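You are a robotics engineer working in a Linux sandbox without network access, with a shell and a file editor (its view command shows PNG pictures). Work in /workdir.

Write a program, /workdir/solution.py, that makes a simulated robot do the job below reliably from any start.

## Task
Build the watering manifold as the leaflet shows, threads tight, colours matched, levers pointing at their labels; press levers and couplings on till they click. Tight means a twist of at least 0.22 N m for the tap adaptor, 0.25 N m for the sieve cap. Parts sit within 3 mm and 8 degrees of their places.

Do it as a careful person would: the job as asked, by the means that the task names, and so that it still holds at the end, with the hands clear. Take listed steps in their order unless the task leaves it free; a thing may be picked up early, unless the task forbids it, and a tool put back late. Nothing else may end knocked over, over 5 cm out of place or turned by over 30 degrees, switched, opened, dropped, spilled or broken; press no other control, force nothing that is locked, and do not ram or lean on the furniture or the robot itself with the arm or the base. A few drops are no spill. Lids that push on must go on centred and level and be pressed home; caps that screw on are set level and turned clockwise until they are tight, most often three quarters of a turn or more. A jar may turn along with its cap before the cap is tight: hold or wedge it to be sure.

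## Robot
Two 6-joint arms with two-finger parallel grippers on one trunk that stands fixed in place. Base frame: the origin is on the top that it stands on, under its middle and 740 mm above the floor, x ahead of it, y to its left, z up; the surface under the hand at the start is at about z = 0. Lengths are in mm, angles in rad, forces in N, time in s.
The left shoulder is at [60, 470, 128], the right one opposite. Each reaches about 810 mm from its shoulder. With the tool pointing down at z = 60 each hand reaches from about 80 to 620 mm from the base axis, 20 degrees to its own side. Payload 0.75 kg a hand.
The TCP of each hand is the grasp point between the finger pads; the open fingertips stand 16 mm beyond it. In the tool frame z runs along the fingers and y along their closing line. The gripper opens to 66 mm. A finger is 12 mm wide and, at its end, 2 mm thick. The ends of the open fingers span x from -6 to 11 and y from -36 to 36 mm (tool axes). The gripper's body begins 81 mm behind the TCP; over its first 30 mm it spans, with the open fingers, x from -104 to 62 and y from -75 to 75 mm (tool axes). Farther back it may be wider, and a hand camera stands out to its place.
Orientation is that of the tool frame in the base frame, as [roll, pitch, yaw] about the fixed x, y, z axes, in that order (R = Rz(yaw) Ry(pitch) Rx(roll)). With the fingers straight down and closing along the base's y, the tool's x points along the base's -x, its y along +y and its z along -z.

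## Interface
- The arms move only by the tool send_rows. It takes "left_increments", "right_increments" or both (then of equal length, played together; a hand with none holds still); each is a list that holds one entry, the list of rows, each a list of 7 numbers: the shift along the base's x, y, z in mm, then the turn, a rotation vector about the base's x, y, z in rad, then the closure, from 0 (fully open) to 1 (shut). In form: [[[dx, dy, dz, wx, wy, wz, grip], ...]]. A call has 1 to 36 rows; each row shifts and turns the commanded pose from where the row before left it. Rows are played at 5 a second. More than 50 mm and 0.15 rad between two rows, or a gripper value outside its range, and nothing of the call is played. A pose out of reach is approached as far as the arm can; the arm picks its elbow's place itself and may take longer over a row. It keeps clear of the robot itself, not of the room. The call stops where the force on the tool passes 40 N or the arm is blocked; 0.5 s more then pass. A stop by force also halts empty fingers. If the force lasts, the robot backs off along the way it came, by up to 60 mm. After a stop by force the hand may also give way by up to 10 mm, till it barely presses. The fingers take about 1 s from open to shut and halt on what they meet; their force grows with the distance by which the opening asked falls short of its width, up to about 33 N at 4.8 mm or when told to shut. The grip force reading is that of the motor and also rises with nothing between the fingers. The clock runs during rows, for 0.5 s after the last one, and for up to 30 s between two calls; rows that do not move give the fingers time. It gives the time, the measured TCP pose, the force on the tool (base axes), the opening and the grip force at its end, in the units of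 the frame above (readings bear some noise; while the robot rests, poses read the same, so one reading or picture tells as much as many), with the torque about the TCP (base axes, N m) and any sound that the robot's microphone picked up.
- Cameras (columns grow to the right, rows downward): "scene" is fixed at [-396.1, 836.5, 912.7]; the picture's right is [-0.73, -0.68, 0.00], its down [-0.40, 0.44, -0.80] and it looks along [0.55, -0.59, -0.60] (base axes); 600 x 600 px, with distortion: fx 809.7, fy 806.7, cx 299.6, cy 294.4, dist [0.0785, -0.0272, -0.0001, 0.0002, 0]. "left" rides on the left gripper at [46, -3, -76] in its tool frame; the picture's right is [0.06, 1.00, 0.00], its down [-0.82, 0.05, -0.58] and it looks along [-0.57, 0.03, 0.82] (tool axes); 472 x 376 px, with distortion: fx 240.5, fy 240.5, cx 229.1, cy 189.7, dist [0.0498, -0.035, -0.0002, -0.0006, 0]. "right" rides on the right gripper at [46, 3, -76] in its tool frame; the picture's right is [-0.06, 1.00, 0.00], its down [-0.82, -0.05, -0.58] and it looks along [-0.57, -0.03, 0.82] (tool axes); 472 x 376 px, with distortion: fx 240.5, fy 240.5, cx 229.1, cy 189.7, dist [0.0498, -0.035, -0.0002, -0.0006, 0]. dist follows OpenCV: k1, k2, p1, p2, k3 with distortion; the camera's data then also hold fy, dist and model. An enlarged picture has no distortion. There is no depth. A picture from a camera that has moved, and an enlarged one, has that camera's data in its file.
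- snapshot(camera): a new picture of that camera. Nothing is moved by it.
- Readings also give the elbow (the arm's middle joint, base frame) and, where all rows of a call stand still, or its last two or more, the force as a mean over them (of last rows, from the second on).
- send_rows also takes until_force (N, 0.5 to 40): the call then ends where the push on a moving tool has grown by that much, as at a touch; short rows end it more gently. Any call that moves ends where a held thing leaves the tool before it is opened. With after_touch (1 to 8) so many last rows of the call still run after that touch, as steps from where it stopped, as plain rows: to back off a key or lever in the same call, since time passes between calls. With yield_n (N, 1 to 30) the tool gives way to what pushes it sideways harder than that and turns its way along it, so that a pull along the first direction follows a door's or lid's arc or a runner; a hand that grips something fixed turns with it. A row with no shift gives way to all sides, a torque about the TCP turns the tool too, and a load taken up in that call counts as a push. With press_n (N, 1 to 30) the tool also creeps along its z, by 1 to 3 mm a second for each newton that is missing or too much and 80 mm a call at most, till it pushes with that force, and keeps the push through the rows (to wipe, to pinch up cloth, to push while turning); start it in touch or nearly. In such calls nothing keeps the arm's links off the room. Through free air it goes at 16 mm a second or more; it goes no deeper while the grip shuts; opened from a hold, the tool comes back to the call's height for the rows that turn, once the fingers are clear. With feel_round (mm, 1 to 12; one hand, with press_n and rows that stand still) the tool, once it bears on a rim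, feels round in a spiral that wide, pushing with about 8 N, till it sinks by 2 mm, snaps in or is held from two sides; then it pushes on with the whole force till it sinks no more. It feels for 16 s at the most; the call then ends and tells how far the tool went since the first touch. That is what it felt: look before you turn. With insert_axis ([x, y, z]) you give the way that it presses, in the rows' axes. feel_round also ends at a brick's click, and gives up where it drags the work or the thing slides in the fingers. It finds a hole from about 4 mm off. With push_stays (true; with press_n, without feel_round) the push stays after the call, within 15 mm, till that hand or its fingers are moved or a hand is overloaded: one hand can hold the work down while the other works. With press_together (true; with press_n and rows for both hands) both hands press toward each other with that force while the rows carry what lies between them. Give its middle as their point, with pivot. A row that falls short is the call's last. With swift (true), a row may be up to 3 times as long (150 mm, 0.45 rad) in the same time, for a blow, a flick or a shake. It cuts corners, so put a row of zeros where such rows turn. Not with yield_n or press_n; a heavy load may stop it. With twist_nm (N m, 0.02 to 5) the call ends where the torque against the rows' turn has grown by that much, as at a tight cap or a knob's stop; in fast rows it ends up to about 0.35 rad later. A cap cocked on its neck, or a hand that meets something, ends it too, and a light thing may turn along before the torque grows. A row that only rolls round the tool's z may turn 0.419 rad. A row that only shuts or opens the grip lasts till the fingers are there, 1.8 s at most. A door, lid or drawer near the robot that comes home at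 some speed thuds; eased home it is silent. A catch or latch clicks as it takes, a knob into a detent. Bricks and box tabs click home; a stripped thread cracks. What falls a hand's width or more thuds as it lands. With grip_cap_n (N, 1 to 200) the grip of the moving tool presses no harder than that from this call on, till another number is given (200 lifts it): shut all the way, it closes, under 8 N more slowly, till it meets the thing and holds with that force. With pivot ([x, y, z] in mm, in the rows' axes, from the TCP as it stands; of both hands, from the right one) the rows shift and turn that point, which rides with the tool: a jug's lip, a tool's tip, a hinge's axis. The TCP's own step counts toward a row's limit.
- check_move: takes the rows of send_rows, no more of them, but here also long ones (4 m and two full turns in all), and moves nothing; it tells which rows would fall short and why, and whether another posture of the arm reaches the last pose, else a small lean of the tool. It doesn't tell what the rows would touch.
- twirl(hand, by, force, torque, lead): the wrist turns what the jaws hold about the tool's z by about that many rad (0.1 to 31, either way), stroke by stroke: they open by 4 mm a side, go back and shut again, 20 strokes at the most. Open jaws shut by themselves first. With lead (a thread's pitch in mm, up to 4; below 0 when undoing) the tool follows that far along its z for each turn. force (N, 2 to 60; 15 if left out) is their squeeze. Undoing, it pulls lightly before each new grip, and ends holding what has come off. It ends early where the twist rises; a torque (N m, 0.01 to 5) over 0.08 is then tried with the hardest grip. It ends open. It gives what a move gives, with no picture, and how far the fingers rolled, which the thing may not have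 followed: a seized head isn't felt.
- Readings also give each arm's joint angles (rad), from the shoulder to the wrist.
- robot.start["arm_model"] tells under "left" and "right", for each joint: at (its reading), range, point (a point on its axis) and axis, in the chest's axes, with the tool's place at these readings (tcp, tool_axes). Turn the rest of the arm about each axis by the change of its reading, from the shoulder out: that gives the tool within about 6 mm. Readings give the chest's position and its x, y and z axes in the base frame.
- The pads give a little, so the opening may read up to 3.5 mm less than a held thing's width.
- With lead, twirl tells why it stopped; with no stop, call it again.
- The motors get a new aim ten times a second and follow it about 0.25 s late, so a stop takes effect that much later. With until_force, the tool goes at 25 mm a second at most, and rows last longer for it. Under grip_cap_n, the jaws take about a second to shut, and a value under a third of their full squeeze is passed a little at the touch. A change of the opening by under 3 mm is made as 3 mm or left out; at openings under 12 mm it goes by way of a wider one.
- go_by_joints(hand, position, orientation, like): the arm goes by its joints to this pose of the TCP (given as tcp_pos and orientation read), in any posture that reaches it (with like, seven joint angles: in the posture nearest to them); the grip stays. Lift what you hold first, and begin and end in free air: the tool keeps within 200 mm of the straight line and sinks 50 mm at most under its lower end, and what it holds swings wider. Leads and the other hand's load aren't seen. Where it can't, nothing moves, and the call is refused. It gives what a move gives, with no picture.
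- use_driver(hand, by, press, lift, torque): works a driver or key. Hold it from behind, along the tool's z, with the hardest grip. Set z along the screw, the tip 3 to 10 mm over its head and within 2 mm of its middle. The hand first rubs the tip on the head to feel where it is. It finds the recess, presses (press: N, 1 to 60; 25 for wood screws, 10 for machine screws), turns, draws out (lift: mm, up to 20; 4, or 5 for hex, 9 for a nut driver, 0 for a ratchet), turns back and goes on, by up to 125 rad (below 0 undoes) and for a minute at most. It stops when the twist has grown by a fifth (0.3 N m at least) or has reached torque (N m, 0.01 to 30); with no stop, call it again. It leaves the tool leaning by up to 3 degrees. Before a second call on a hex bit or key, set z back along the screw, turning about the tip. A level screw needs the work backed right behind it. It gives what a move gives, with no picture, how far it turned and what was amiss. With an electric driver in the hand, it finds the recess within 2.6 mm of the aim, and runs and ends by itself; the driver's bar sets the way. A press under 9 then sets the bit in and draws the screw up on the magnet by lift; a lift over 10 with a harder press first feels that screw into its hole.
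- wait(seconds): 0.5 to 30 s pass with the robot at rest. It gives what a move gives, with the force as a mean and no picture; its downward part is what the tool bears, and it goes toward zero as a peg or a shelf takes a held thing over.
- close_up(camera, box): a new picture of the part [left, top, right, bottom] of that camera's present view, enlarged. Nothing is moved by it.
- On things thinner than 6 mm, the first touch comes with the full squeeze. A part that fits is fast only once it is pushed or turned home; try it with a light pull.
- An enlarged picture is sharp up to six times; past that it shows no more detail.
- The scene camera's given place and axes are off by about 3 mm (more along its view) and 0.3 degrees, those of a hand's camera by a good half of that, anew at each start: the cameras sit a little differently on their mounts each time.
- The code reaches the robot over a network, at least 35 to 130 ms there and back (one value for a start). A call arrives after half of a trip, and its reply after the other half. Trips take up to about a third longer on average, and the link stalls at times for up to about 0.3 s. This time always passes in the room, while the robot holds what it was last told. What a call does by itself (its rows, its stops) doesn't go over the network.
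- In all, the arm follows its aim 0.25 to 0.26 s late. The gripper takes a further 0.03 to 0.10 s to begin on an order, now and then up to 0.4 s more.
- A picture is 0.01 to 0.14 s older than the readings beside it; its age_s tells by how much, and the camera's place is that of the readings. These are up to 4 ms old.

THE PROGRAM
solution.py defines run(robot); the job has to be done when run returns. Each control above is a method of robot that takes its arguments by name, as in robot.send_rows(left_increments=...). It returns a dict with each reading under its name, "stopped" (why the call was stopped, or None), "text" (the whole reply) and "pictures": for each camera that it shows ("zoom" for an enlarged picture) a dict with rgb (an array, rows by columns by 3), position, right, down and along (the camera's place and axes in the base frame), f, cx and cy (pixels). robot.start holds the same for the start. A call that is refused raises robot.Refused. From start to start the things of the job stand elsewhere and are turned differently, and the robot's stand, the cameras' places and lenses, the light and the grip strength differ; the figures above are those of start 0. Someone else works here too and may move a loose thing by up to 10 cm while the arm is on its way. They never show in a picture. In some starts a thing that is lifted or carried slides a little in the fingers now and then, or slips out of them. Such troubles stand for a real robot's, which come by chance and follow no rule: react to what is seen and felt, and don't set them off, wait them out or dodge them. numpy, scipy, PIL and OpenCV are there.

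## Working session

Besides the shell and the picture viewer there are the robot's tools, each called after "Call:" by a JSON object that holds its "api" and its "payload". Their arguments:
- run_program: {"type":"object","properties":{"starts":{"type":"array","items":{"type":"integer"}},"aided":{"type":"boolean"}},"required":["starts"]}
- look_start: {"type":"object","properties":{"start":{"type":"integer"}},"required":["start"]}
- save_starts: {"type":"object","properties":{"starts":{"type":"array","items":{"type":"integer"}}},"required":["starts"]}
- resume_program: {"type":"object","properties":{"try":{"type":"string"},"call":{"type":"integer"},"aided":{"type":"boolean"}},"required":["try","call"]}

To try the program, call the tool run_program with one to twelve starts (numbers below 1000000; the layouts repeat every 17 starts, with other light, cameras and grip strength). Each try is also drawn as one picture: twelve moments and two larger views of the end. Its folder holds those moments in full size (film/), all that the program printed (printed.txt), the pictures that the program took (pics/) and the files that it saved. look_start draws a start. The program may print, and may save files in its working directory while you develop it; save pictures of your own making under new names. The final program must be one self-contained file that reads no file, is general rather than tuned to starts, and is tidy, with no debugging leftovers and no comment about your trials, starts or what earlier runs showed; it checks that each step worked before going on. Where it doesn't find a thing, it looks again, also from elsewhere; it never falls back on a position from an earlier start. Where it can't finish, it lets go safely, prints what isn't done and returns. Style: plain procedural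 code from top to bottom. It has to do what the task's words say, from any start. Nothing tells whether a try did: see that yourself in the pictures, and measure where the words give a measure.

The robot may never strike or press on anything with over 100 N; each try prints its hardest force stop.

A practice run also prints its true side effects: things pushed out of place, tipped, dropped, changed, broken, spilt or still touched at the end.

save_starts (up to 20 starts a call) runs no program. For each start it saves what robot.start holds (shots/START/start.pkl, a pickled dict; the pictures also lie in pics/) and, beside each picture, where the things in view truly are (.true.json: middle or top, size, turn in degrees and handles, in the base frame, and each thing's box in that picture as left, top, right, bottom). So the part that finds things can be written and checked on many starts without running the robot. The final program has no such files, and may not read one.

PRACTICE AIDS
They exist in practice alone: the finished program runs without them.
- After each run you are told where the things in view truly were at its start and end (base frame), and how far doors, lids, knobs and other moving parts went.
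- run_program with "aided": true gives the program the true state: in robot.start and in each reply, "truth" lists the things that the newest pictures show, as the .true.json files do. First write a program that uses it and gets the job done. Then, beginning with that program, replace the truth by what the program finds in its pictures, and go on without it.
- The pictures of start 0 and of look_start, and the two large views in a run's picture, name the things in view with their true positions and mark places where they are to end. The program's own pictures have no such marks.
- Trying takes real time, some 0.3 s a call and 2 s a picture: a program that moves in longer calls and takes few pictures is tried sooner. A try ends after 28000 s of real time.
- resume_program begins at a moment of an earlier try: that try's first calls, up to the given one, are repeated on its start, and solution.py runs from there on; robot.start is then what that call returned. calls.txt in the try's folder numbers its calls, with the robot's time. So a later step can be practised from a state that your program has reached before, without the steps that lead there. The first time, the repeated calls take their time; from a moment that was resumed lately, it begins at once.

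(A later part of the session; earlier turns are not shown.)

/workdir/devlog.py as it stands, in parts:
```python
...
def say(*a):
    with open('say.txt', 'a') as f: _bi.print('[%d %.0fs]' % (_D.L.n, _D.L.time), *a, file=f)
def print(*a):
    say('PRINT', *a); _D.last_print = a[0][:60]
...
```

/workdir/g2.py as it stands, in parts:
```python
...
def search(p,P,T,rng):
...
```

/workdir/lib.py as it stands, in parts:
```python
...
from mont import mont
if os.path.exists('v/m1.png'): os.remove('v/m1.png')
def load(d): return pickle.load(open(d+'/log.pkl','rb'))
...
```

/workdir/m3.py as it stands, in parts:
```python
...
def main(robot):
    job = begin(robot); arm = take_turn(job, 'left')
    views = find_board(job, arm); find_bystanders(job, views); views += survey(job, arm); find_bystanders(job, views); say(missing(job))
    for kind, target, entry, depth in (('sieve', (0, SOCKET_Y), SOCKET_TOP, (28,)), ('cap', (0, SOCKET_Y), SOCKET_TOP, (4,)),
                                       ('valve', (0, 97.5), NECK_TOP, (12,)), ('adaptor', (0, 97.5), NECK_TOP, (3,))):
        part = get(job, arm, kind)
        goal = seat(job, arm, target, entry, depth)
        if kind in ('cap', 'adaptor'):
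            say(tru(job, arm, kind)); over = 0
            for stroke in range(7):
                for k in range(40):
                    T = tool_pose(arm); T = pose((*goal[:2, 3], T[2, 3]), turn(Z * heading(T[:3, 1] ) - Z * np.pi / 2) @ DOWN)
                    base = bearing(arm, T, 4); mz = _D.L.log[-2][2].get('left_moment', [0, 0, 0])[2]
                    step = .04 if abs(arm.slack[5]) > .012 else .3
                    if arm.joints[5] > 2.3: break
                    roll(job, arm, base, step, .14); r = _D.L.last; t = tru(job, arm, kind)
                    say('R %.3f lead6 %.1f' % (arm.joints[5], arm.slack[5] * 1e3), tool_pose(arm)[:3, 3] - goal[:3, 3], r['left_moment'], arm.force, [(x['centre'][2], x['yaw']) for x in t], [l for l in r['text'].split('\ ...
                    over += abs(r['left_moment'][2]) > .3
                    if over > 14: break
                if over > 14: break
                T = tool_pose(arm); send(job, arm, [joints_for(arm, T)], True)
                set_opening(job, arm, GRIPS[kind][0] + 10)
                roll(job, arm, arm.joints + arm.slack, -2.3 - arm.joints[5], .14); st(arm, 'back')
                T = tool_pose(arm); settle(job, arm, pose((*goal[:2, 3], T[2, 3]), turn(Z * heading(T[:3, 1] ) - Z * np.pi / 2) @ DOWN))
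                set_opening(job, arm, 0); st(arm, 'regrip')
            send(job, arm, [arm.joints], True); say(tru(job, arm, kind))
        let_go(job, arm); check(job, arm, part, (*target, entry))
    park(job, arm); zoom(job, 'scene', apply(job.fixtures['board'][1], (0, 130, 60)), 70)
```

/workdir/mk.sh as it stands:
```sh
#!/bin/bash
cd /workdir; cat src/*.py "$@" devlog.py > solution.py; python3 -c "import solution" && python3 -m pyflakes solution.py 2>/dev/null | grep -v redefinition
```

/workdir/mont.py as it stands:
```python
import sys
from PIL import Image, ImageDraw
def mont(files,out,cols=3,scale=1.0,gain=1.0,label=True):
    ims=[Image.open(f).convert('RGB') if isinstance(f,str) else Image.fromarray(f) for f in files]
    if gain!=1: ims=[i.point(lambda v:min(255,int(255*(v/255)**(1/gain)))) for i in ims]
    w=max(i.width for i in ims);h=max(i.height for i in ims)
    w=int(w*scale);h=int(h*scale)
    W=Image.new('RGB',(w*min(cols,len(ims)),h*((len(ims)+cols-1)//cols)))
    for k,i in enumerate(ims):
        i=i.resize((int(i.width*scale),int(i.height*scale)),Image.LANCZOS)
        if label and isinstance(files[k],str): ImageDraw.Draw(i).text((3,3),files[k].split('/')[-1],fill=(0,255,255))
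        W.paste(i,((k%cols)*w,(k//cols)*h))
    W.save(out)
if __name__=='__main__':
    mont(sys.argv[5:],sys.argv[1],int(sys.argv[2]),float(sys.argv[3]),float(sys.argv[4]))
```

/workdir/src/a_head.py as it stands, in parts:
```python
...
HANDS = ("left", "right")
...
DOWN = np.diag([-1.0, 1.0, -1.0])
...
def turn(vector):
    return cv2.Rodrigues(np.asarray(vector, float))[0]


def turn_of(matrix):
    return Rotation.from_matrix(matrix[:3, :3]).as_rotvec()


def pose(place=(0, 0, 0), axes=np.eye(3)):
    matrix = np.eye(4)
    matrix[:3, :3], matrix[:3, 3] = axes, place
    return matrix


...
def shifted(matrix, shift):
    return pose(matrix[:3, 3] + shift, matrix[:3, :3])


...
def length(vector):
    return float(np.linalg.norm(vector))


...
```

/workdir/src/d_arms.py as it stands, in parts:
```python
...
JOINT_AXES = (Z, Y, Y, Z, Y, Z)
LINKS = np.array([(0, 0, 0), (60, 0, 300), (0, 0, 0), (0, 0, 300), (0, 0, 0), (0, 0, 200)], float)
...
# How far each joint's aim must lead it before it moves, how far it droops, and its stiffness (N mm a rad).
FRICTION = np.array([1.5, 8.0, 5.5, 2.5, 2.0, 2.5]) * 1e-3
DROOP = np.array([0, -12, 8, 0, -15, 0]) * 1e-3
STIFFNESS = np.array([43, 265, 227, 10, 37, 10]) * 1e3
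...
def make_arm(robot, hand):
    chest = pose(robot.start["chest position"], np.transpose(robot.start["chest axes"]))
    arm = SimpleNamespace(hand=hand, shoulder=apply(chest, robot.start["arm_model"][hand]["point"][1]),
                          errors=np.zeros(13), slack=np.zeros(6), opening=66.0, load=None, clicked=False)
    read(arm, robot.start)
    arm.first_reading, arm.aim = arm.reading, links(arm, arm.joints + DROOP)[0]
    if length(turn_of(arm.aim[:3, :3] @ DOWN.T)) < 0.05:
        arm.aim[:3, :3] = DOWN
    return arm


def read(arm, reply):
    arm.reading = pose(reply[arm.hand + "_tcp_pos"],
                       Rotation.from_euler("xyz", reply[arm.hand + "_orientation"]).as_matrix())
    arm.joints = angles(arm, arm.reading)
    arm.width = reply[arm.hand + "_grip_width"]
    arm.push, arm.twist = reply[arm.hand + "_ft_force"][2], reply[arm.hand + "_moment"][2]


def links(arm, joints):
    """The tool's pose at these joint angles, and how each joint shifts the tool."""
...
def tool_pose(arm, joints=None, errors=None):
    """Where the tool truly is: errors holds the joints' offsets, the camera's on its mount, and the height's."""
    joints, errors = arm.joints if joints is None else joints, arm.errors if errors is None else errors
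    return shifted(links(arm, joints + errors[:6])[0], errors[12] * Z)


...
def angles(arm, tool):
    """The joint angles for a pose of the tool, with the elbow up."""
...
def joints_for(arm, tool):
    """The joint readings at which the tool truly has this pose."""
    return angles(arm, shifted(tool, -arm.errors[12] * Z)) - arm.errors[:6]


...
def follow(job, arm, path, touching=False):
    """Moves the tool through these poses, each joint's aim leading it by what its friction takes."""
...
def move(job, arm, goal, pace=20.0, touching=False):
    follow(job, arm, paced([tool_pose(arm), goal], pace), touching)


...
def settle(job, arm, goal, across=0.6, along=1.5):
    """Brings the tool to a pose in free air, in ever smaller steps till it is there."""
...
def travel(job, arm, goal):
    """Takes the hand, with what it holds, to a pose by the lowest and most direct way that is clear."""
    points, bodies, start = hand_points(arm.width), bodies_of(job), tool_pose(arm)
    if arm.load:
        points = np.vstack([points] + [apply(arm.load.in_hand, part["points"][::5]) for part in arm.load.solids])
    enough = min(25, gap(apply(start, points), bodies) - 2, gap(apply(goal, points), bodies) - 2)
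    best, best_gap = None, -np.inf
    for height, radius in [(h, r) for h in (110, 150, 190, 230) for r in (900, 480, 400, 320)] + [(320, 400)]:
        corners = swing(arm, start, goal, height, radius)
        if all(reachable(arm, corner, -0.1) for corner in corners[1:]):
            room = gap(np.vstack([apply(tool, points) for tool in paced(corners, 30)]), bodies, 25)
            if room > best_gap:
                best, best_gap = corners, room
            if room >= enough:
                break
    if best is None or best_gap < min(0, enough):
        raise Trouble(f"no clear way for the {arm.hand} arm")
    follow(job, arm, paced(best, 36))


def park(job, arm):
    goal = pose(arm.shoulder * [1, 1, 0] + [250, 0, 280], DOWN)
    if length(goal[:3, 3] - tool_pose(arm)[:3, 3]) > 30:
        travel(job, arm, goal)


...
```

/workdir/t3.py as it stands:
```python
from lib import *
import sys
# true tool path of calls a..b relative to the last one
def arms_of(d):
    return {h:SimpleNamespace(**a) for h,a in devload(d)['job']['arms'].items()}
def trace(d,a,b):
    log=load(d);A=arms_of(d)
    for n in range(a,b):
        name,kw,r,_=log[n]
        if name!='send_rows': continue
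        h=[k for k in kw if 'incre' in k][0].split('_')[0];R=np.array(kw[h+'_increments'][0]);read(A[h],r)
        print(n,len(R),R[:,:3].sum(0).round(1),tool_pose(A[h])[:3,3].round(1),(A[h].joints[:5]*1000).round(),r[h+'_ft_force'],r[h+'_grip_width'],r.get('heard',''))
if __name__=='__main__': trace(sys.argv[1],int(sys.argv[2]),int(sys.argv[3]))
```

```bash
cd /workdir && export OMP_NUM_THREADS=1; cat > t4.py <<'E'
from lib import *
from t3 import arms_of
def series(d):
    log=load(d);A=arms_of(d);out={h:[] for h in HANDS}
    st=log[0][2]
    aim={}
    for h in HANDS:
        read(A[h],st);aim[h]=links(A[h],A[h].joints+DROOP)[0];aim[h][:3,:3]=DOWN
    for n,(name,kw,r,_) in enumerate(log):
        if name!='send_rows': continue
        h=[k for k in kw if 'incre' in k][0].split('_')[0]
        if 'out of reach' in r['text']: break
        for row in kw[h+'_increments'][0]:
            aim[h]=pose(aim[h][:3,3]+row[:3],turn(row[3:6])@aim[h][:3,:3])
        read(A[h],r);J=links(A[h],A[h].joints)[1]
        pl=pose(A[h].shoulder);ax=[]
        for a,x,l in zip(A[h].joints,JOINT_AXES,LINKS): ax.append(pl[:3,:3]@x);pl=pl@pose(axes=turn(x*a))@pose(l)
        tau=J@np.array(r[h+'_ft_force'])/1000+np.array(ax)@r[h+'_moment']
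        out[h].append((n,A[h].joints.copy(),angles(A[h],aim[h]),tau,r[h+'_ft_force'][2]))
    return out
if __name__=='__main__':
    import sys
    S=series(sys.argv[1])[sys.argv[2]];a,b=int(sys.argv[3]),int(sys.argv[4]);p=None
    for n,q,c,tau,f in S:
        if a<=n<b: print(n,'q',(q[:5]*1e3).round(1),'lead',((c-q)[:5]*1e3).round(1),'tau/Kp',(-tau[:5]/STIFFNESS[:5]*1e6).round(1))
E
python3 t4.py runs/015_start0 left 195 225 | cut -c1-150; python3 -c "import matplotlib; print(matplotlib.__version__)"
```

```text
196 q [-996.3  764.1  799.3    2.7 1572.6] lead [  3.  -19.6 -18.6  -1.1   0.6] tau/Kp [ -9.5   3.5  11.7 -15.1  60.9]
197 q [-996.7  760.7  837.9    5.4 1538.3] lead [  0.4   0.5 -21.6   1.2  -1.2] tau/Kp [11.2  1.5  3.6 21.4 16.5]
198 q [-996.3  762.2  835.6    3.  1534.7] lead [  0.   -1.  -19.3  -6.7  -3.5] tau/Kp [ -8.3   2.    5.4 -16.6  25.5]
199 q [-996.5  760.1  841.3   -0.9 1534.3] lead [  0.2   1.1 -25.1  -7.8   2.7] tau/Kp [-2.  -0.5  0.7 -8.8  8.3]
200 q [-996.6  762.8  826.    -3.5 1550.5] lead [  0.4  -1.7 -20.7  -6.   -6.7] tau/Kp [-13.4  -5.7  -8.6 -25.7 -30.6]
201 q [-997.   761.2  842.1   -2.3 1529.8] lead [  0.7   5.6 -25.8  -1.7   3.6] tau/Kp [-2.4  5.1  7.6 -8.7 26.8]
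202 q [-996.7  760.6  843.    -3.5 1535.7] lead [  0.4   6.1 -37.7   1.7   8.9] tau/Kp [  2.1  -3.2  -5.6  -0.7 -21.2]
203 q [-996.3  761.9  825.    -0.5 1547.4] lead [  0.1   4.9 -31.3   1.3   2.4] tau/Kp [  7.3  -4.3  -8.   13.  -32.9]
204 q [-996.8  762.8  826.8   -2.  1537.6] lead [  0.5   9.5 -14.6  -3.3  -3. ] tau/Kp [-1.3  1.4  2.5 -8.3  9.5]
205 q [-996.4  764.8  827.1   -2.  1537.6] lead [  0.1   8.1  -7.6   2.9 -10.9] tau/Kp [3.  2.9 2.5 8.6 3.1]
206 q [-996.9  762.9  844.9   -1.2 1516.7] lead [  0.6  10.5 -18.2   0.9   2.2] tau/Kp [ 2.9  2.9  3.8 12.2 11.2]
207 q [-996.8  762.7  849.    -1.2 1512.8] lead [  0.5  11.5 -15.3   2.5  -1.6] tau/Kp [-5.8 14.5 12.3 -6.4 16.3]
208 q [-996.4  763.2  847.7   -2.  1516.3] lead [  1.1  -2.4 -31.    0.    1. ] tau/Kp [ -0.5  -3.2  -4.6  -3.6 -17.5]
209 q [-996.8  762.2  787.9    2.6 1581.5] lead [ -1.2   9.1 -36.6   3.3   8. ] tau/Kp [ -5.   -3.3  -8.   -2.1 -38.3]
212 q [-1000.6   764.1   775.1    12.5  1594. ] lead [ -1.8   7.2 -32.    2.1   5.6] tau/Kp [-5.5 -2.7 -2.6 -7.2 -6.8]
215 q [-1000.9   763.4   790.8     9.3  1575.1] lead [ -1.5   8.  -18.1  -2.5   0.5] tau/Kp [ 4.8  4.8  4.8  4.1 10.6]
216 q [-1001.5   762.9   833.9     8.9  1536. ] lead [  2.5  10.6 -17.3  -3.    0.1] tau/Kp [-1.9  3.8  3.6 -3.6  5.8]
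217 q [-1002.    763.6   840.9     9.6  1536. ] lead [  3.    9.9 -24.4   4.6   4.8] tau/Kp [ 9.7  3.6  4.6 21.2 13.6]
218 q [-1001.9   764.4   840.     20.2  1530.5] lead [  2.9   9.2 -23.4  -2.1  -0.5] tau/Kp [ 8.1  1.4  0.2 17.6 -5.9]
219 q [-1001.8   764.2   840.5    17.   1528.3] lead [  2.8   9.3 -24.   -5.6   1.7] tau/Kp [ -5.2   1.4   1.3 -11.4   1.3]
220 q [-1001.9   765.8   838.6    14.4  1530.1] lead [  2.9   7.7 -22.1  -6.8   2.8] tau/Kp [ 0.8 -0.3 -0.9 -0.7 -5.3]
221 q [-1001.3   766.9   837.6     8.1  1533.2] lead [  2.3   6.7 -12.8  -1.7  -6.3] tau/Kp [  4.1  -1.   -4.2   1.3 -21.1]
222 q [-1002.    762.6   856.5     9.   1515.9] lead [  3.   11.  -24.4   0.8   3. ] tau/Kp [ -9.3   2.8   3.7 -13.   10.3]
223 q [-1001.1   766.9   851.9     8.1  1518.9] lead [  2.1   9.8 -19.8   3.5  -7.3] tau/Kp [-11.9  -1.5  -4.6 -16.5 -24.1]
224 q [-1001.2   764.8   861.2     9.   1509.1] lead [  2.2  12.  -15.    0.2  -5.3] tau/Kp [ 3.6 20.6 16.4  9.6 16.7]Traceback (most recent call last):
  File "<string>", line 1, in <module>
    import matplotlib; print(matplotlib.__version__)
    ^^^^^^^^^^^^^^^^^
ModuleNotFoundError: No module named 'matplotlib'
```

```bash
cd /workdir && cat > m5.py <<'E'

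def main(robot):
    arm = make_arm(robot, 'left'); job = SimpleNamespace(robot=robot, arms={'left': arm})
    robot.go_by_joints(hand='right', position=[310, -470, 280], orientation=[np.pi, 0, np.pi])
    out = {}
    def goto(p):
        r = robot.go_by_joints(hand='left', position=list(p), orientation=[np.pi, 0, np.pi]); read(arm, r); arm.aim = pose(p, DOWN); say(r['text'][:400].replace('\n', ' | '))
    def rows_to(a, b):
        return np.append(b[:3, 3] - a[:3, 3], turn_of(b[:3, :3] @ a[:3, :3].T)).tolist() + [0.0]
    def cmd(q, n=1):
        g = links(arm, q)[0]; row = rows_to(arm.aim, g); arm.aim = g
        r = robot.send_rows(left_increments=[[[x / n for x in row]] * n]); read(arm, r); return r
    goto((300, 300, 200))
    res = []
    for z in (25, 45, 110):
        for lean_r, lean_t in ((0, 0), (0.25, 0), (0.5, 0), (-0.25, 0), (0, 0.5), (0, 0.9), (0.66, 0)):
            for yaw in np.arange(-5, 6) * 0.5:
                for az in ((-0.9,) if lean_r or lean_t else (-1.6, -0.8, 0.0)):
                    A = turn(Z * az) @ turn(-Y * lean_r) @ turn(X * lean_t) @ turn(Z * yaw) @ DOWN
                    P = [arm.aim] + [pose(arm.shoulder * [1, 1, 0] + turn(Z * az) @ (r * X) + z * Z, A) for r in np.arange(300, 95, -6)]
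                    try: r = robot.r.check_move(left_increments=[[rows_to(a, b) for a, b in zip(P, P[1:])]]); res.append((z, lean_r, lean_t, yaw, az, r['text']))
                    except robot.Refused as e: res.append((z, lean_r, lean_t, yaw, az, 'REF ' + str(e)))
    out['check'] = res; _pk.dump(out, open('exp.pkl', 'wb'))
    for name, p in (('far', (358, 5, 140)), ('near', (330, 200, 140))):
        goto(p); q0 = angles(arm, arm.aim)
        for j, st in enumerate((0.001, 0.002, 0.002, 0.002, 0.002)):
            L = []
            for k in list(range(0, 14)) + list(range(14, -14, -1)) + list(range(-14, 1)):
                q = q0.copy(); q[j] += k * st; r = cmd(q); L.append((q, arm.joints.copy(), np.array(r['left_joint angles']), r['left_ft_force'], r['left_moment']))
            out[name, j] = L
    _pk.dump(out, open('exp.pkl', 'wb'))
E
./mk.sh m5.py
```

```text
(no output)
```

Call:
{"api": "run_program", "payload": {"starts": [0]}}

```text
start 0: the program ran to its end; ended at 452 s after 871 calls; force stops 0; side effects: none; picture: runs/016_start0/film.png
truly, at the start (base frame, mm): check valve middle [208.0, -115.0, 12.0], turned -118.0 degrees; check valve middle [193.0, 93.0, 12.0], turned -173.0 degrees; check valve middle [432.0, 262.0, 12.0], turned 110.0 degrees; check valve middle [432.0, 36.0, 12.0], turned -167.0 degrees; mesh sieve middle [377.0, 409.0, 23.0], turned 146.0 degrees; tap adaptor middle [210.0, -54.0, 22.0], turned 45.0 degrees; red hose coupling middle [428.0, -88.0, 15.0], turned 149.0 degrees; red tap lever middle [479.0, -344.0, 8.0], turned 122.0 degrees; tap adaptor middle [430.0, 190.0, 22.0], turned 44.0 degrees; yellow hose coupling middle [279.0, -493.0, 15.0], turned -122.0 degrees; yellow tap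 lever middle [393.0, -309.0, 8.0], turned -52.0 degrees; tap adaptor middle [597.0, 255.0, 22.0], turned 50.0 degrees; blue hose coupling middle [456.0, -257.0, 15.0], turned -100.0 degrees; blue tap lever middle [436.0, -497.0, 8.0], turned 25.0 degrees; tap adaptor middle [196.0, 397.0, 22.0], turned 156.0 degrees; orange hose coupling middle [447.0, -163.0, 15.0], turned 153.0 degrees
truly, at the end (base frame, mm): check valve middle [208.0, -115.0, 12.0], turned -118.0 degrees; check valve middle [193.0, 93.0, 12.0], turned -173.0 degrees; check valve middle [432.0, 262.0, 12.0], turned 110.0 degrees; check valve middle [432.0, 36.0, 12.0], turned -167.0 degrees; mesh sieve middle [377.0, 409.0, 23.0], turned 146.0 degrees; tap adaptor middle [210.0, -54.0, 22.0], turned 45.0 degrees; red hose coupling middle [428.0, -88.0, 15.0], turned 149.0 degrees; red tap lever middle [479.0, -344.0, 8.0], turned 122.0 degrees; tap adaptor middle [430.0, 190.0, 22.0], turned 44.0 degrees; yellow hose coupling middle [279.0, -493.0, 15.0], turned -122.0 degrees; yellow tap lever middle [393.0, -309.0, 8.0], turned -52.0 degrees; tap adaptor middle [597.0, 255.0, 22.0], turned 50.0 degrees; blue hose coupling middle [456.0, -257.0, 15.0], turned -100.0 degrees; blue tap lever middle [436.0, -497.0, 8.0], turned 25.0 degrees; tap adaptor middle [196.0, 397.0, 22.0], turned 156.0 degrees; orange hose coupling middle [447.0, -163.0, 15.0], turned 153.0 degrees
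```

```bash
cd /workdir && export OMP_NUM_THREADS=1; cut -c1-330 runs/016_start0/say.txt | head -4; cat > t5.py <<'E'
from lib import *
o=pickle.load(open('runs/016_start0/exp.pkl','rb'))
im=np.full((600,1500,3),255,np.uint8)
for r,name in enumerate(('far','near')):
    for j in range(5):
        L=o[name,j];q0=L[0][0]
        c=np.array([l[0][j]-q0[j] for l in L])*1e3;q=np.array([l[1]-q0 for l in L])*1e3
        e=np.array([l[2][[0,1,3,4,5]][j] for l in L])*1e3
        sc=4*(2 if j==0 else 1);m=q[:,j].mean()
        P=np.stack([150+300*j+c*sc,150+300*r-(q[:,j]-m)*sc],1).astype(np.int32)
        for g in range(-30,31,10):
            cv2.line(im,(300*j+20,150+300*r+g*4),(300*j+280,150+300*r+g*4),(220,220,220));cv2.line(im,(300*j+150+g*4,20+300*r),(300*j+150+g*4,280+300*r),(220,220,220))
        cv2.polylines(im,[P],False,(200,0,0),1,cv2.LINE_AA)
        for p in P: cv2.circle(im,tuple(map(int,p)),2,(0,0,200),-1)
        oth=np.delete(q[:,:5],j,1)
        cv2.putText(im,f'{name} q{j+1} mean {m:.1f} oth {np.ptp(oth,axis=0).round(0)}',(300*j+5,300*r+14),0,.42,(0,0,0))
cv2.imwrite('v/m1.png',im)
print(o['check'][40][:5],o['check'][40][5][:900])
E
python3 t5.py
```

```text
[2 4s] time: 3.6 | left_tcp_pos: [300.7, 298.6, 194.8] | left_orientation: [3.128, -0.02, 3.138] | left_ft_force: [3.6, -3.1, 1.3] | left_moment: [0.06, 0.07, 0.01] | left_grip_width: 66.0 | left_gripper_force: 0.0 | left_joint angles: [0.62, -0.187, 0.0, 1.89, 0.0, 1.463, 0.616] | left_elbow: [62.0, 468.1, 434.1] | right_tcp_po
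[3 19s] time: 19.2 | left_tcp_pos: [357.6, 6.9, 131.8] | left_orientation: [3.122, -0.012, 3.138] | left_ft_force: [-5.9, 8.3, -2.4] | left_moment: [-0.04, -0.04, -0.01] | left_grip_width: 66.0 | left_gripper_force: 0.1 | left_joint angles: [1.0, 0.803, 0.0, 0.641, 0.0, 1.719, 0.995] | left_elbow: [199.1, 254.2, 293.8] | right_t
[289 237s] time: 237.4 | left_tcp_pos: [328.9, 199.1, 130.6] | left_orientation: [3.119, -0.021, -3.14] | left_ft_force: [3.6, -3.5, 0.5] | left_moment: [0.06, 0.08, 0.04] | left_grip_width: 66.0 | left_gripper_force: 0.1 | left_joint angles: [0.791, 0.14, 0.0, 1.724, -0.002, 1.309, 0.791] | left_elbow: [131.1, 399.1, 417.0] | r
[574 452s] end; cpu 3
(25, 0.25, 0, np.float64(1.0), -0.9) left hand would fall short: row 18, 19, 20, 21, 22, 23, 24, 25, 26, 27, 28, 29, 30, 31, 32, 33, 34, 35 (row 18: the arm would meet the robot's body; short by 4.0 mm and 0.0 rad; no clear posture reaches the last pose from here)
```

View /workdir/v/m1.png

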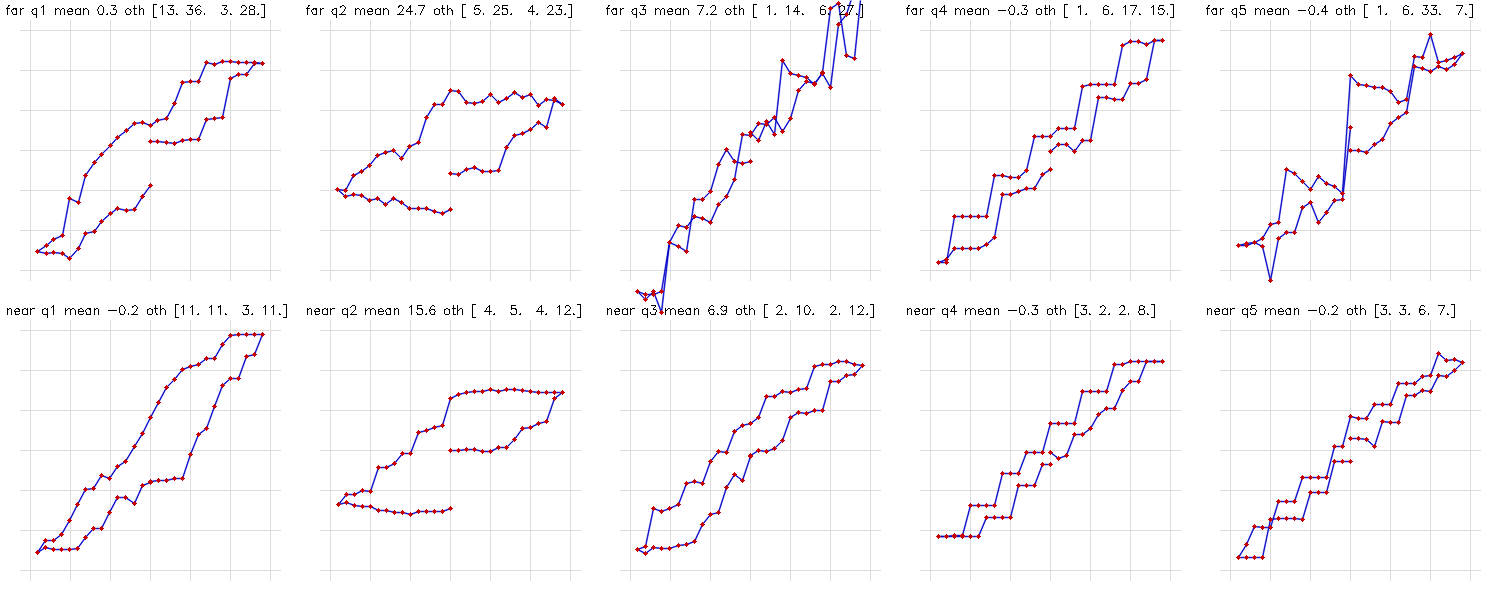

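```bash
cd /workdir && cat > m5.py <<'E'

def main(robot):
    arm = make_arm(robot, 'left'); job = SimpleNamespace(robot=robot, arms={'left': arm})
    robot.go_by_joints(hand='right', position=[310, -470, 280], orientation=[np.pi, 0, np.pi])
    out = {}
    def goto(p):
        r = robot.go_by_joints(hand='left', position=list(p), orientation=[np.pi, 0, np.pi]); read(arm, r); arm.aim = pose(p, DOWN)
    def rows_to(a, b):
        return np.append(b[:3, 3] - a[:3, 3], turn_of(b[:3, :3] @ a[:3, :3].T)).tolist() + [0.0]
    def cmd(q, d):
        P = [arm.aim] + [links(arm, q + np.eye(6)[5] * k)[0] for k in (d, 0)]; arm.aim = P[-1]
        r = robot.send_rows(left_increments=[[rows_to(a, b) for a, b in zip(P, P[1:])]]); read(arm, r); return r
    goto((300, 300, 200))
    d = 0.02 if int(abs(robot.start['left_tcp_pos'][1]) * 10) == 1020 else 0.06
    for name, p in (('far', (358, 5, 140)), ('near', (330, 200, 140))):
        goto(p); q0 = angles(arm, arm.aim)
        for j, st in enumerate((0.001, 0.002, 0.002, 0.002, 0.002)):
            L = []
            for k in list(range(0, 14)) + list(range(14, -14, -1)) + list(range(-14, 1)):
                q = q0.copy(); q[j] += k * st; r = cmd(q, d); L.append((q, arm.joints.copy(), np.array(r['left_joint angles']), r['left_ft_force'], r['left_moment']))
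            out[name, j] = L
    _pk.dump(out, open('exp.pkl', 'wb'))
E
./mk.sh m5.py; cat > t6.py <<'E'
from lib import *
o=pickle.load(open('runs/016_start0/exp.pkl','rb'))
import collections
T=collections.defaultdict(list)
for z,lr,lt,yaw,az,t in o['check']:
    m=re.search(r'\(row (\d+): ([^;]*);',t)
    if m: T[z,lr,lt,az].append('%3d%s'%(300-6*(int(m[1])-2),'' if 'body' in m[2] else m[2][6:7] if 'joint' in m[2] else '?'))
    else: T[z,lr,lt,az].append(' ok' if 'REF' not in t else 'REF')
for k,v in T.items(): print('%4d %5.2f %4.1f %4.1f'%k,' '.join('%-4s'%x for x in v))
E
python3 t6.py
```

```text
  25  0.00  0.0 -1.6 3066 3066 174  180  162  138  150  168  174  174  168 
  25  0.00  0.0 -0.8 3066 180  180  180  156  138  162  180  174  180  162 
  25  0.00  0.0  0.0 168  174  174  174  162  138  162  174  168  174  168 
  25  0.25  0.0 -0.9 3066 210  210  192  186  186  174  204  210  204  174 
  25  0.50  0.0 -0.9 3066 228  228  216  210  210  192  222  228  228  252 
  25 -0.25  0.0 -0.9 3066 162  162  162  138  126  150  162  162  162  144 
  25  0.00  0.5 -0.9 3066 174  174  168  138  144  168  174  174  168  3066
  25  0.00  0.9 -0.9 3066 168  168  156  144  150  162  168  168  2466 3066
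  25  0.66  0.0 -0.9 246  234  306? 306? 306? 216  210  306? 306? 306? 306?
  45  0.00  0.0 -1.6 3066 3066 168  174  162  132  144  168  174  174  162 
  45  0.00  0.0 -0.8 3066 180  174  174  144  132  156  174  174  174  156 
  45  0.00  0.0  0.0 162  168  168  168  156  132  156  168  168  168  162 
  45  0.25  0.0 -0.9 3066 192  186  186  162  144  174  192  186  192  168 
  45  0.50  0.0 -0.9 3066 222  222  204  192  198  180  216  222  216  210 
  45 -0.25  0.0 -0.9 3066 162  162  156  132  126  144  162  156  162  138 
  45  0.00  0.5 -0.9 3066 174  174  168  138  132  156  168  168  168  3066
  45  0.00  0.9 -0.9 3066 168  168  156  138  144  150  168  168  2166 3066
  45  0.66  0.0 -0.9 2826 234  234  222  216  216  204  228  234  234  258 
 110  0.00  0.0 -1.6 3066 3066 102  102   ok   ok   ok  102  102  102   ok 
 110  0.00  0.0 -0.8 3066 102  102  102   ok   ok   ok  102  102  102   ok 
 110  0.00  0.0  0.0  ok  102  102  102   ok   ok   ok  102  102  102   ok 
 110  0.25  0.0 -0.9 3066 108  114  114  108   ok   ok  108  114  114  108 
 110  0.50  0.0 -0.9 3066 138  144  138  114  102  126  138  144  132  144 
 110 -0.25  0.0 -0.9 3066  ok  102  102   ok   ok   ok   ok  102  102   ok 
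 110  0.00  0.5 -0.9 3066 108  108  114  132  120  102  108  108  138  2286
 110  0.00  0.9 -0.9 3066 114  114  144  138  120  102  114  114  144  3066
 110  0.66  0.0 -0.9 3066 144  150  144  120  126  126  144  150  150  180 
```

Call:
{"api": "run_program", "payload": {"starts": [0,3]}}

```text
start 0: the program ran to its end; ended at 555 s after 574 calls; force stops 0; side effects: none; picture: runs/017_start0/film.png
truly, at the start (base frame, mm): check valve middle [208.0, -115.0, 12.0], turned -118.0 degrees; check valve middle [193.0, 93.0, 12.0], turned -173.0 degrees; check valve middle [432.0, 262.0, 12.0], turned 110.0 degrees; check valve middle [432.0, 36.0, 12.0], turned -167.0 degrees; mesh sieve middle [377.0, 409.0, 23.0], turned 146.0 degrees; tap adaptor middle [210.0, -54.0, 22.0], turned 45.0 degrees; red hose coupling middle [428.0, -88.0, 15.0], turned 149.0 degrees; red tap lever middle [479.0, -344.0, 8.0], turned 122.0 degrees; tap adaptor middle [430.0, 190.0, 22.0], turned 44.0 degrees; yellow hose coupling middle [279.0, -493.0, 15.0], turned -122.0 degrees; yellow tap lever middle [393.0, -309.0, 8.0], turned -52.0 degrees; tap adaptor middle [597.0, 255.0, 22.0], turned 50.0 degrees; blue hose coupling middle [456.0, -257.0, 15.0], turned -100.0 degrees; blue tap lever middle [436.0, -497.0, 8.0], turned 25.0 degrees; tap adaptor middle [196.0, 397.0, 22.0], turned 156.0 degrees; orange hose coupling middle [447.0, -163.0, 15.0], turned 153.0 degrees
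truly, at the end (base frame, mm): check valve middle [208.0, -115.0, 12.0], turned -118.0 degrees; check valve middle [193.0, 93.0, 12.0], turned -173.0 degrees; check valve middle [432.0, 262.0, 12.0], turned 110.0 degrees; check valve middle [432.0, 36.0, 12.0], turned -167.0 degrees; mesh sieve middle [377.0, 409.0, 23.0], turned 146.0 degrees; tap adaptor middle [210.0, -54.0, 22.0], turned 45.0 degrees; red hose coupling middle [428.0, -88.0, 15.0], turned 149.0 degrees; red tap lever middle [479.0, -344.0, 8.0], turned 122.0 degrees; tap adaptor middle [430.0, 190.0, 22.0], turned 44.0 degrees; yellow hose coupling middle [279.0, -493.0, 15.0], turned -122.0 degrees; yellow tap lever middle [393.0, -309.0, 8.0], turned -52.0 degrees; tap adaptor middle [597.0, 255.0, 22.0], turned 50.0 degrees; blue hose coupling middle [456.0, -257.0, 15.0], turned -100.0 degrees; blue tap lever middle [436.0, -497.0, 8.0], turned 25.0 degrees; tap adaptor middle [196.0, 397.0, 22.0], turned 156.0 degrees; orange hose coupling middle [447.0, -163.0, 15.0], turned 153.0 degrees

start 3: the program ran to its end; ended at 563 s after 574 calls; force stops 0; side effects: none; picture: runs/017_start3/film.png
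truly, at the start (base frame, mm): check valve middle [414.0, -70.0, 12.0], turned 90.0 degrees; check valve middle [105.0, 40.0, 12.0], turned -47.0 degrees; check valve middle [321.0, 274.0, 12.0], turned -145.0 degrees; check valve middle [139.0, -31.0, 12.0], turned 24.0 degrees; mesh sieve middle [221.0, 305.0, 23.0], turned 113.0 degrees; tap adaptor middle [111.0, -104.0, 22.0], turned -79.0 degrees; red hose coupling middle [127.0, -294.0, 15.0], turned -104.0 degrees; red tap lever middle [280.0, -384.0, 8.0], turned 17.0 degrees; tap adaptor middle [68.0, 311.0, 22.0], turned -177.0 degrees; yellow hose coupling middle [389.0, -238.0, 15.0], turned -65.0 degrees; yellow tap lever middle [254.0, -314.0, 8.0], turned -165.0 degrees; tap adaptor middle [500.0, 283.0, 22.0], turned 31.0 degrees; blue hose coupling middle [398.0, -160.0, 15.0], turned 167.0 degrees; tap adaptor middle [36.0, 105.0, 22.0], turned 157.0 degrees; orange hose coupling middle [369.0, -347.0, 15.0], turned 29.0 degrees; orange tap lever middle [283.0, -448.0, 8.0], turned 107.0 degrees
truly, at the end (base frame, mm): check valve middle [414.0, -70.0, 12.0], turned 90.0 degrees; check valve middle [105.0, 40.0, 12.0], turned -47.0 degrees; check valve middle [321.0, 274.0, 12.0], turned -145.0 degrees; check valve middle [139.0, -31.0, 12.0], turned 24.0 degrees; mesh sieve middle [221.0, 305.0, 23.0], turned 113.0 degrees; tap adaptor middle [111.0, -104.0, 22.0], turned -79.0 degrees; red hose coupling middle [127.0, -294.0, 15.0], turned -104.0 degrees; red tap lever middle [280.0, -384.0, 8.0], turned 17.0 degrees; tap adaptor middle [68.0, 311.0, 22.0], turned -177.0 degrees; yellow hose coupling middle [389.0, -238.0, 15.0], turned -65.0 degrees; yellow tap lever middle [254.0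, -314.0, 8.0], turned -165.0 degrees; tap adaptor middle [500.0, 283.0, 22.0], turned 31.0 degrees; blue hose coupling middle [398.0, -160.0, 15.0], turned 167.0 degrees; tap adaptor middle [36.0, 105.0, 22.0], turned 157.0 degrees; orange hose coupling middle [369.0, -347.0, 15.0], turned 29.0 degrees; orange tap lever middle [283.0, -448.0, 8.0], turned 107.0 degrees
```

```bash
cd /workdir && export OMP_NUM_THREADS=1; cat > t5.py <<'E'
from lib import *
import sys
ims=[]
for d in sys.argv[1:]:
  o=pickle.load(open(d+'/exp.pkl','rb'))
  im=np.full((500,1250,3),255,np.uint8)
  for r,name in enumerate(('far','near')):
    for j in range(5):
        L=o[name,j];q0=L[0][0]
        c=np.array([l[0][j]-q0[j] for l in L])*1e3;q=np.array([l[1]-q0 for l in L])*1e3
        sc=3.3*(2 if j==0 else 1);m=q[:,j].mean()
        P=np.stack([125+250*j+c*sc,125+250*r-(q[:,j]-m)*sc],1).astype(np.int32)
        for g in range(-99,100,33):
            cv2.line(im,(250*j+20,125+250*r+g),(250*j+230,125+250*r+g),(220,220,220));cv2.line(im,(250*j+125+g,20+250*r),(250*j+125+g,230+250*r),(220,220,220))
        cv2.polylines(im,[P],False,(200,0,0),1,cv2.LINE_AA)
        for p in P: cv2.circle(im,tuple(map(int,p)),2,(0,0,200),-1)
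        oth=np.delete(q[1:,:5],j,1)
        cv2.putText(im,f'{name} q{j+1} m {m:.1f} {np.ptp(oth,axis=0).round(0)}',(250*j+5,250*r+14),0,.42,(0,0,0))
  ims.append(im)
cv2.imwrite('v/m1.png',np.vstack(ims))
E
python3 t5.py runs/017_start0 runs/017_start3
```

```text
(no output)
```

View /workdir/v/m1.png

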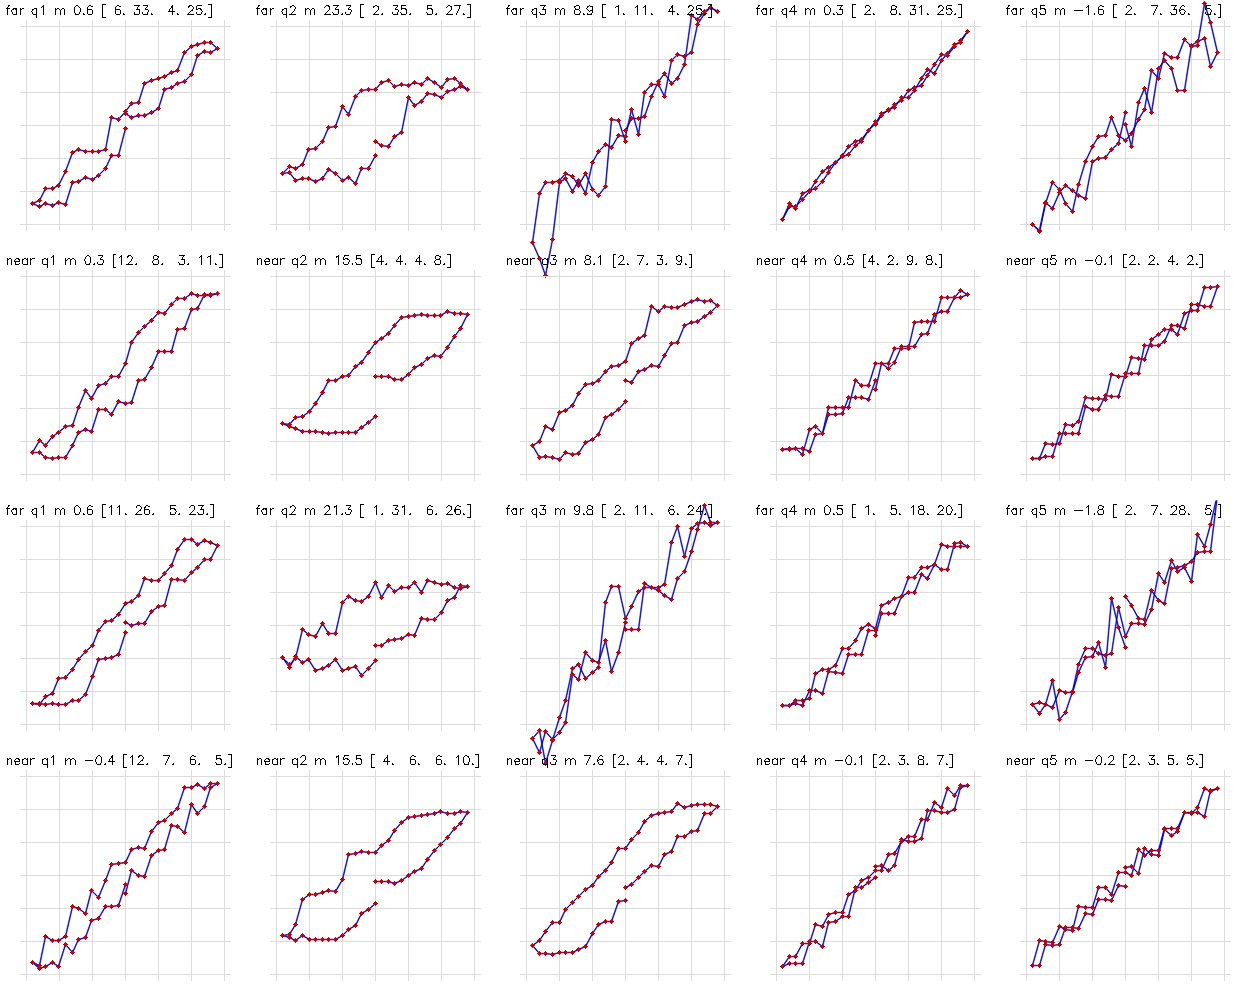

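```bash
cd /workdir && export OMP_NUM_THREADS=1; cat > t6.py <<'E'
from lib import *
arm=SimpleNamespace(shoulder=np.array([60,470,128.1]))
for d in ('016_start0','017_start0','017_start3'):
  o=pickle.load(open(f'runs/{d}/exp.pkl','rb'))
  for name in ('far','near'):
    for j in (0,3,4):
        L=o[name,j];E=np.array([links(arm,l[1])[0][:3,3]-links(arm,l[0])[0][:3,3] for l in L])@turn(Z*L[0][0][0])
        print(d,name,j+1,'std rad,tan,z',E[2:].std(0).round(2),'step',np.diff(E[2:],axis=0).std(0).round(2))
o=pickle.load(open(f'runs/017_start0/exp.pkl','rb'))
L=o['far',3]
for l in L[:24]: print((l[2][[0,1,3,4,5,6]]*1000).astype(int),((l[1]-l[0])*1e3).round(1),l[3])
E
python3 t6.py
```

```text
016_start0 far 1 std rad,tan,z [0.58 1.8  2.75] step [0.38 0.59 1.15]
016_start0 far 4 std rad,tan,z [0.51 0.86 1.03] step [0.38 0.72 0.62]
016_start0 far 5 std rad,tan,z [0.91 0.21 2.34] step [0.65 0.17 1.36]
016_start0 near 1 std rad,tan,z [0.37 1.41 0.51] step [0.17 0.36 0.12]
016_start0 near 4 std rad,tan,z [0.18 0.82 0.17] step [0.2  0.55 0.07]
016_start0 near 5 std rad,tan,z [0.89 0.27 0.21] step [0.56 0.07 0.08]
017_start0 far 1 std rad,tan,z [0.58 1.09 2.04] step [0.69 0.6  1.65]
017_start0 far 4 std rad,tan,z [0.54 0.26 1.56] step [0.51 0.18 1.69]
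017_start0 far 5 std rad,tan,z [0.68 0.28 2.08] step [0.66 0.36 1.51]
017_start0 near 1 std rad,tan,z [0.49 0.96 0.68] step [0.42 0.37 0.11]
017_start0 near 4 std rad,tan,z [0.51 0.62 0.5 ] step [0.3  0.55 0.16]
017_start0 near 5 std rad,tan,z [0.5  0.11 0.18] step [0.56 0.08 0.09]
017_start3 far 1 std rad,tan,z [0.54 1.34 1.58] step [0.58 0.51 1.46]
017_start3 far 4 std rad,tan,z [0.44 0.45 0.95] step [0.43 0.52 1.13]
017_start3 far 5 std rad,tan,z [0.63 0.25 1.41] step [0.57 0.23 1.41]
017_start3 near 1 std rad,tan,z [0.47 0.83 0.8 ] step [0.29 0.37 0.1 ]
017_start3 near 4 std rad,tan,z [0.45 0.51 0.34] step [0.21 0.52 0.13]
017_start3 near 5 std rad,tan,z [0.47 0.3  0.16] step [0.56 0.26 0.09]
[1000  813  637    0 1719 1002] [ 0.3 19.1  5.9  0.4  1.5 -1.1] [-3.1, 3.7, -2.4]
[1000  813  637   -2 1719 1000] [-0.2 20.3  3.4  1.1  3.5 -2.3] [-2.1, 2.1, -1.2]
[1000  813  637   -3 1717  998] [-0.7 17.1 10.8  0.9 -1.8  1.7] [3.6, -6.1, 1.5]
[1000  812  641   -5 1716 1002] [ 0.3 19.2  8.2 -0.3 -1.8 -2.5] [3.7, -5.4, 1.2]
[1000  812  641   -9 1716 1000] [-0.1 19.9  7.2  0.5 -0.9 -0.5] [2.1, -2.2, 1.1]
[1000  812  642   -9 1714 1000] [ 0.  20.1  7.9 -1.5 -1.8 -0.3] [1.7, -3.7, 0.2]
[1000  812  642  -10 1714  998] [ 0.1 19.3  9.6 -1.2 -3.   1. ] [1.9, -3.4, 0.7]
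[1000  812  642  -14 1714 1004] [-0.2 19.3  9.8  0.3 -3.  -3.9] [2.2, -2.9, 1.4]
[1000  812  642  -16 1716 1000] [-0.4 18.9  9.8  1.2 -2.1  0.2] [-0.4, -0.3, -0.8]
[1002  812  635  -16 1724 1002] [ 0.2 18.8  2.6 -2.   7.2 -1.2] [-3.1, 3.8, -1.7]
[1002  812  630  -19 1724 1000] [-0.2 22.  -7.8 -0.2 10.8  1. ] [-0.1, -0.2, 0.6]
[1002  812  630  -21 1721 1002] [-0.5 20.  -3.4  0.   4.6 -1.1] [-1.8, 2.0, -1.4]
[1002  812  644  -23 1712 1004] [-0.5 19.3 10.8  0.6 -4.6 -4. ] [1.2, -2.4, 0.2]
[1002  812  644  -24 1712 1002] [-0.4 20.3  9.  -0.8 -3.  -2.9] [1.7, -3.4, 0.4]
[1002  812  644  -28 1714 1000] [-0.4 17.5 14.2  0.6 -4.1 -0.6] [0.8, 0.1, -1.1]
[1002  812  644  -24 1714 1002] [-0.3 16.9 15.4 -0.2 -5.2 -0.8] [0.6, -0.5, -0.3]
[1002  812  641  -23 1719  998] [-0.5 18.2 10.   0.2 -0.1  3. ] [-4.8, 6.4, -2.4]
[1002  812  639  -21 1721 1004] [-0.  18.7  8.3 -0.5  2.8 -2.8] [-3.3, 6.5, -1.9]
[1002  812  639  -21 1723 1000] [-0.9 18.4  8.2  1.6  3.2  0.4] [-1.5, 1.2, 0.2]
[1002  812  639  -17 1723 1000] [-0.7 17.8  9.2  0.7  2.2 -1.9] [-1.5, 3.2, -1.2]
[1002  812  639  -16 1723 1000] [ 0.1 16.7 10.2 -0.8  2.1  0.5] [-0.8, 0.7, 1.1]
[1002  812  628  -12 1728 1002] [-0.1 19.2 -4.7 -1.9 11.7 -1.9] [-3.2, 6.1, -1.0]
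[1002  812  639  -10 1714 1004] [-0.7 20.5  4.8 -0.3 -1.2 -6.7] [3.3, -6.2, 2.0]
[1002  812  641  -10 1714 1004] [-0.7 17.6 10.4  0.7 -5.6 -4.9] [3.8, -3.6, 1.9]
```

```bash
cd /workdir && export OMP_NUM_THREADS=1; python3 - <<'E'
def sub(f,a,b,n=1):
    s=open(f).read(); assert s.count(a)>=1,(f,a); open(f,'w').write(s.replace(a,b) if n==0 else s.replace(a,b,n))
f='src/d_arms.py'
sub(f,'FRICTION = np.array([1.5, 8.0, 5.5, 2.5, 2.0, 2.5]) * 1e-3','FRICTION = np.array([2.0, 11.0, 5.5, 1.5, 1.5, 1.5]) * 1e-3')
sub(f,'DROOP = np.array([0, -12, 8, 0, -15, 0]) * 1e-3','DROOP = np.array([0, -16, -8, 0, 0, 0]) * 1e-3')
sub(f,'''    arm.first_reading, arm.aim = arm.reading, links(arm, arm.joints + DROOP)[0]
    if length(turn_of(arm.aim[:3, :3] @ DOWN.T)) < 0.05:
        arm.aim[:3, :3] = DOWN
    return arm
''','''    arm.first_reading = arm.reading
    arm.aim = arm.parking = pose(arm.shoulder * [1, 1, 0] + [250, 0, 280], DOWN)
    read(arm, robot.go_by_joints(hand=hand, position=arm.aim[:3, 3].tolist(), orientation=[np.pi, 0, np.pi]))
    return arm
''')
sub(f,'''    goal = pose(arm.shoulder * [1, 1, 0] + [250, 0, 280], DOWN)
    if length(goal[:3, 3] - tool_pose(arm)[:3, 3]) > 30:
        travel(job, arm, goal)
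''','''    if length(arm.parking[:3, 3] - tool_pose(arm)[:3, 3]) > 40:
        travel(job, arm, arm.parking)
''')
sub(f,'for corner in corners[1:]):','for corner in corners[2:]):')
E
python3 -c "
import pickle
print({int(abs(pickle.load(open(f'shots/{s}/start.pkl','rb'))['left_tcp_pos'][1])*10):s for s in range(17)})" > startkeys.txt; cat startkeys.txt
cat > m5.py <<E

def main(robot):
    mode = $(cat startkeys.txt)[int(abs(robot.start['left_tcp_pos'][1]) * 10)]
    arms = {h: make_arm(robot, h) for h in HANDS}; arm = arms['left']; job = SimpleNamespace(robot=robot, arms=arms, parts=[], fixtures={})
    dither = mode in (1, 2, 4); q2only = mode in (2,); steady = mode in (3, 4)
    def creep(job, arm, goal, touching=False, least=0.0025, only=False):
        change = joints_for(arm, goal) - arm.joints
        change[:3] *= abs(change[:3]) > least
        J = links(arm, arm.joints)[1]
        if only:
            change[:] = 0; change[1] = (goal[2, 3] - tool_pose(arm)[2, 3]) / J[1, 2]
        rest = goal[:3, 3] - tool_pose(arm, arm.joints + change)[:3, 3]
        change[3:5] += np.linalg.lstsq(J[3:5].T, rest, rcond=None)[0]
        follow(job, arm, [tool_pose(arm, arm.joints + change + np.eye(6)[5] * d) for d in (0.03 * dither, 0)], touching)
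    globals()['creep'] = creep
    rng = np.random.default_rng(0)
    travel(job, arm, pose((330, 200, 200), DOWN))
    for p in ((358, 5, 140), (340, 80, 140), (300, 180, 140)):
        E, N = [], []
        for k in range(14):
            goal = pose(p + rng.normal(0, 3, 3) * [1, 1, 1] - [3, -3, 0], DOWN)
            move(job, arm, shifted(goal, 22 * Z + rng.normal(0, 1, 3))); move(job, arm, shifted(goal, 12 * Z)); n = robot.n
            if steady:
                for h in (9.5, 7, 4.5, 2.5): creep(job, arm, shifted(goal, h * Z))
            else:
                move(job, arm, shifted(goal, 3 * Z)); settle(job, arm, shifted(goal, 3 * Z), 0.4, 2)
            e = []
            for h in (0.5, -2):
                creep(job, arm, shifted(goal, h * Z), False, only=q2only); e.append((tool_pose(arm)[:3, 3] - shifted(goal, h * Z)[:3, 3]) @ turn(Z * arm.joints[0]))
            E += e; N.append(robot.n - n)
        E = np.array(E); say(mode, p, 'mean', E.mean(0), 'std', E.std(0), 'lateral rms %.2f max %.2f' % (np.sqrt((E[:, :2] ** 2).sum(1).mean()), np.linalg.norm(E[:, :2], axis=1).max()), 'calls %.1f' % np.mean(N))
E
./mk.sh m5.py
```

```text
{1020: 0, 476: 1, 4707: 2, 1038: 3, 1046: 4, 1688: 5, 2258: 6, 4667: 7, 1818: 8, 2985: 9, 1140: 10, 1807: 11, 1410: 12, 1928: 13, 2305: 14, 3973: 15, 1196: 16}
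```

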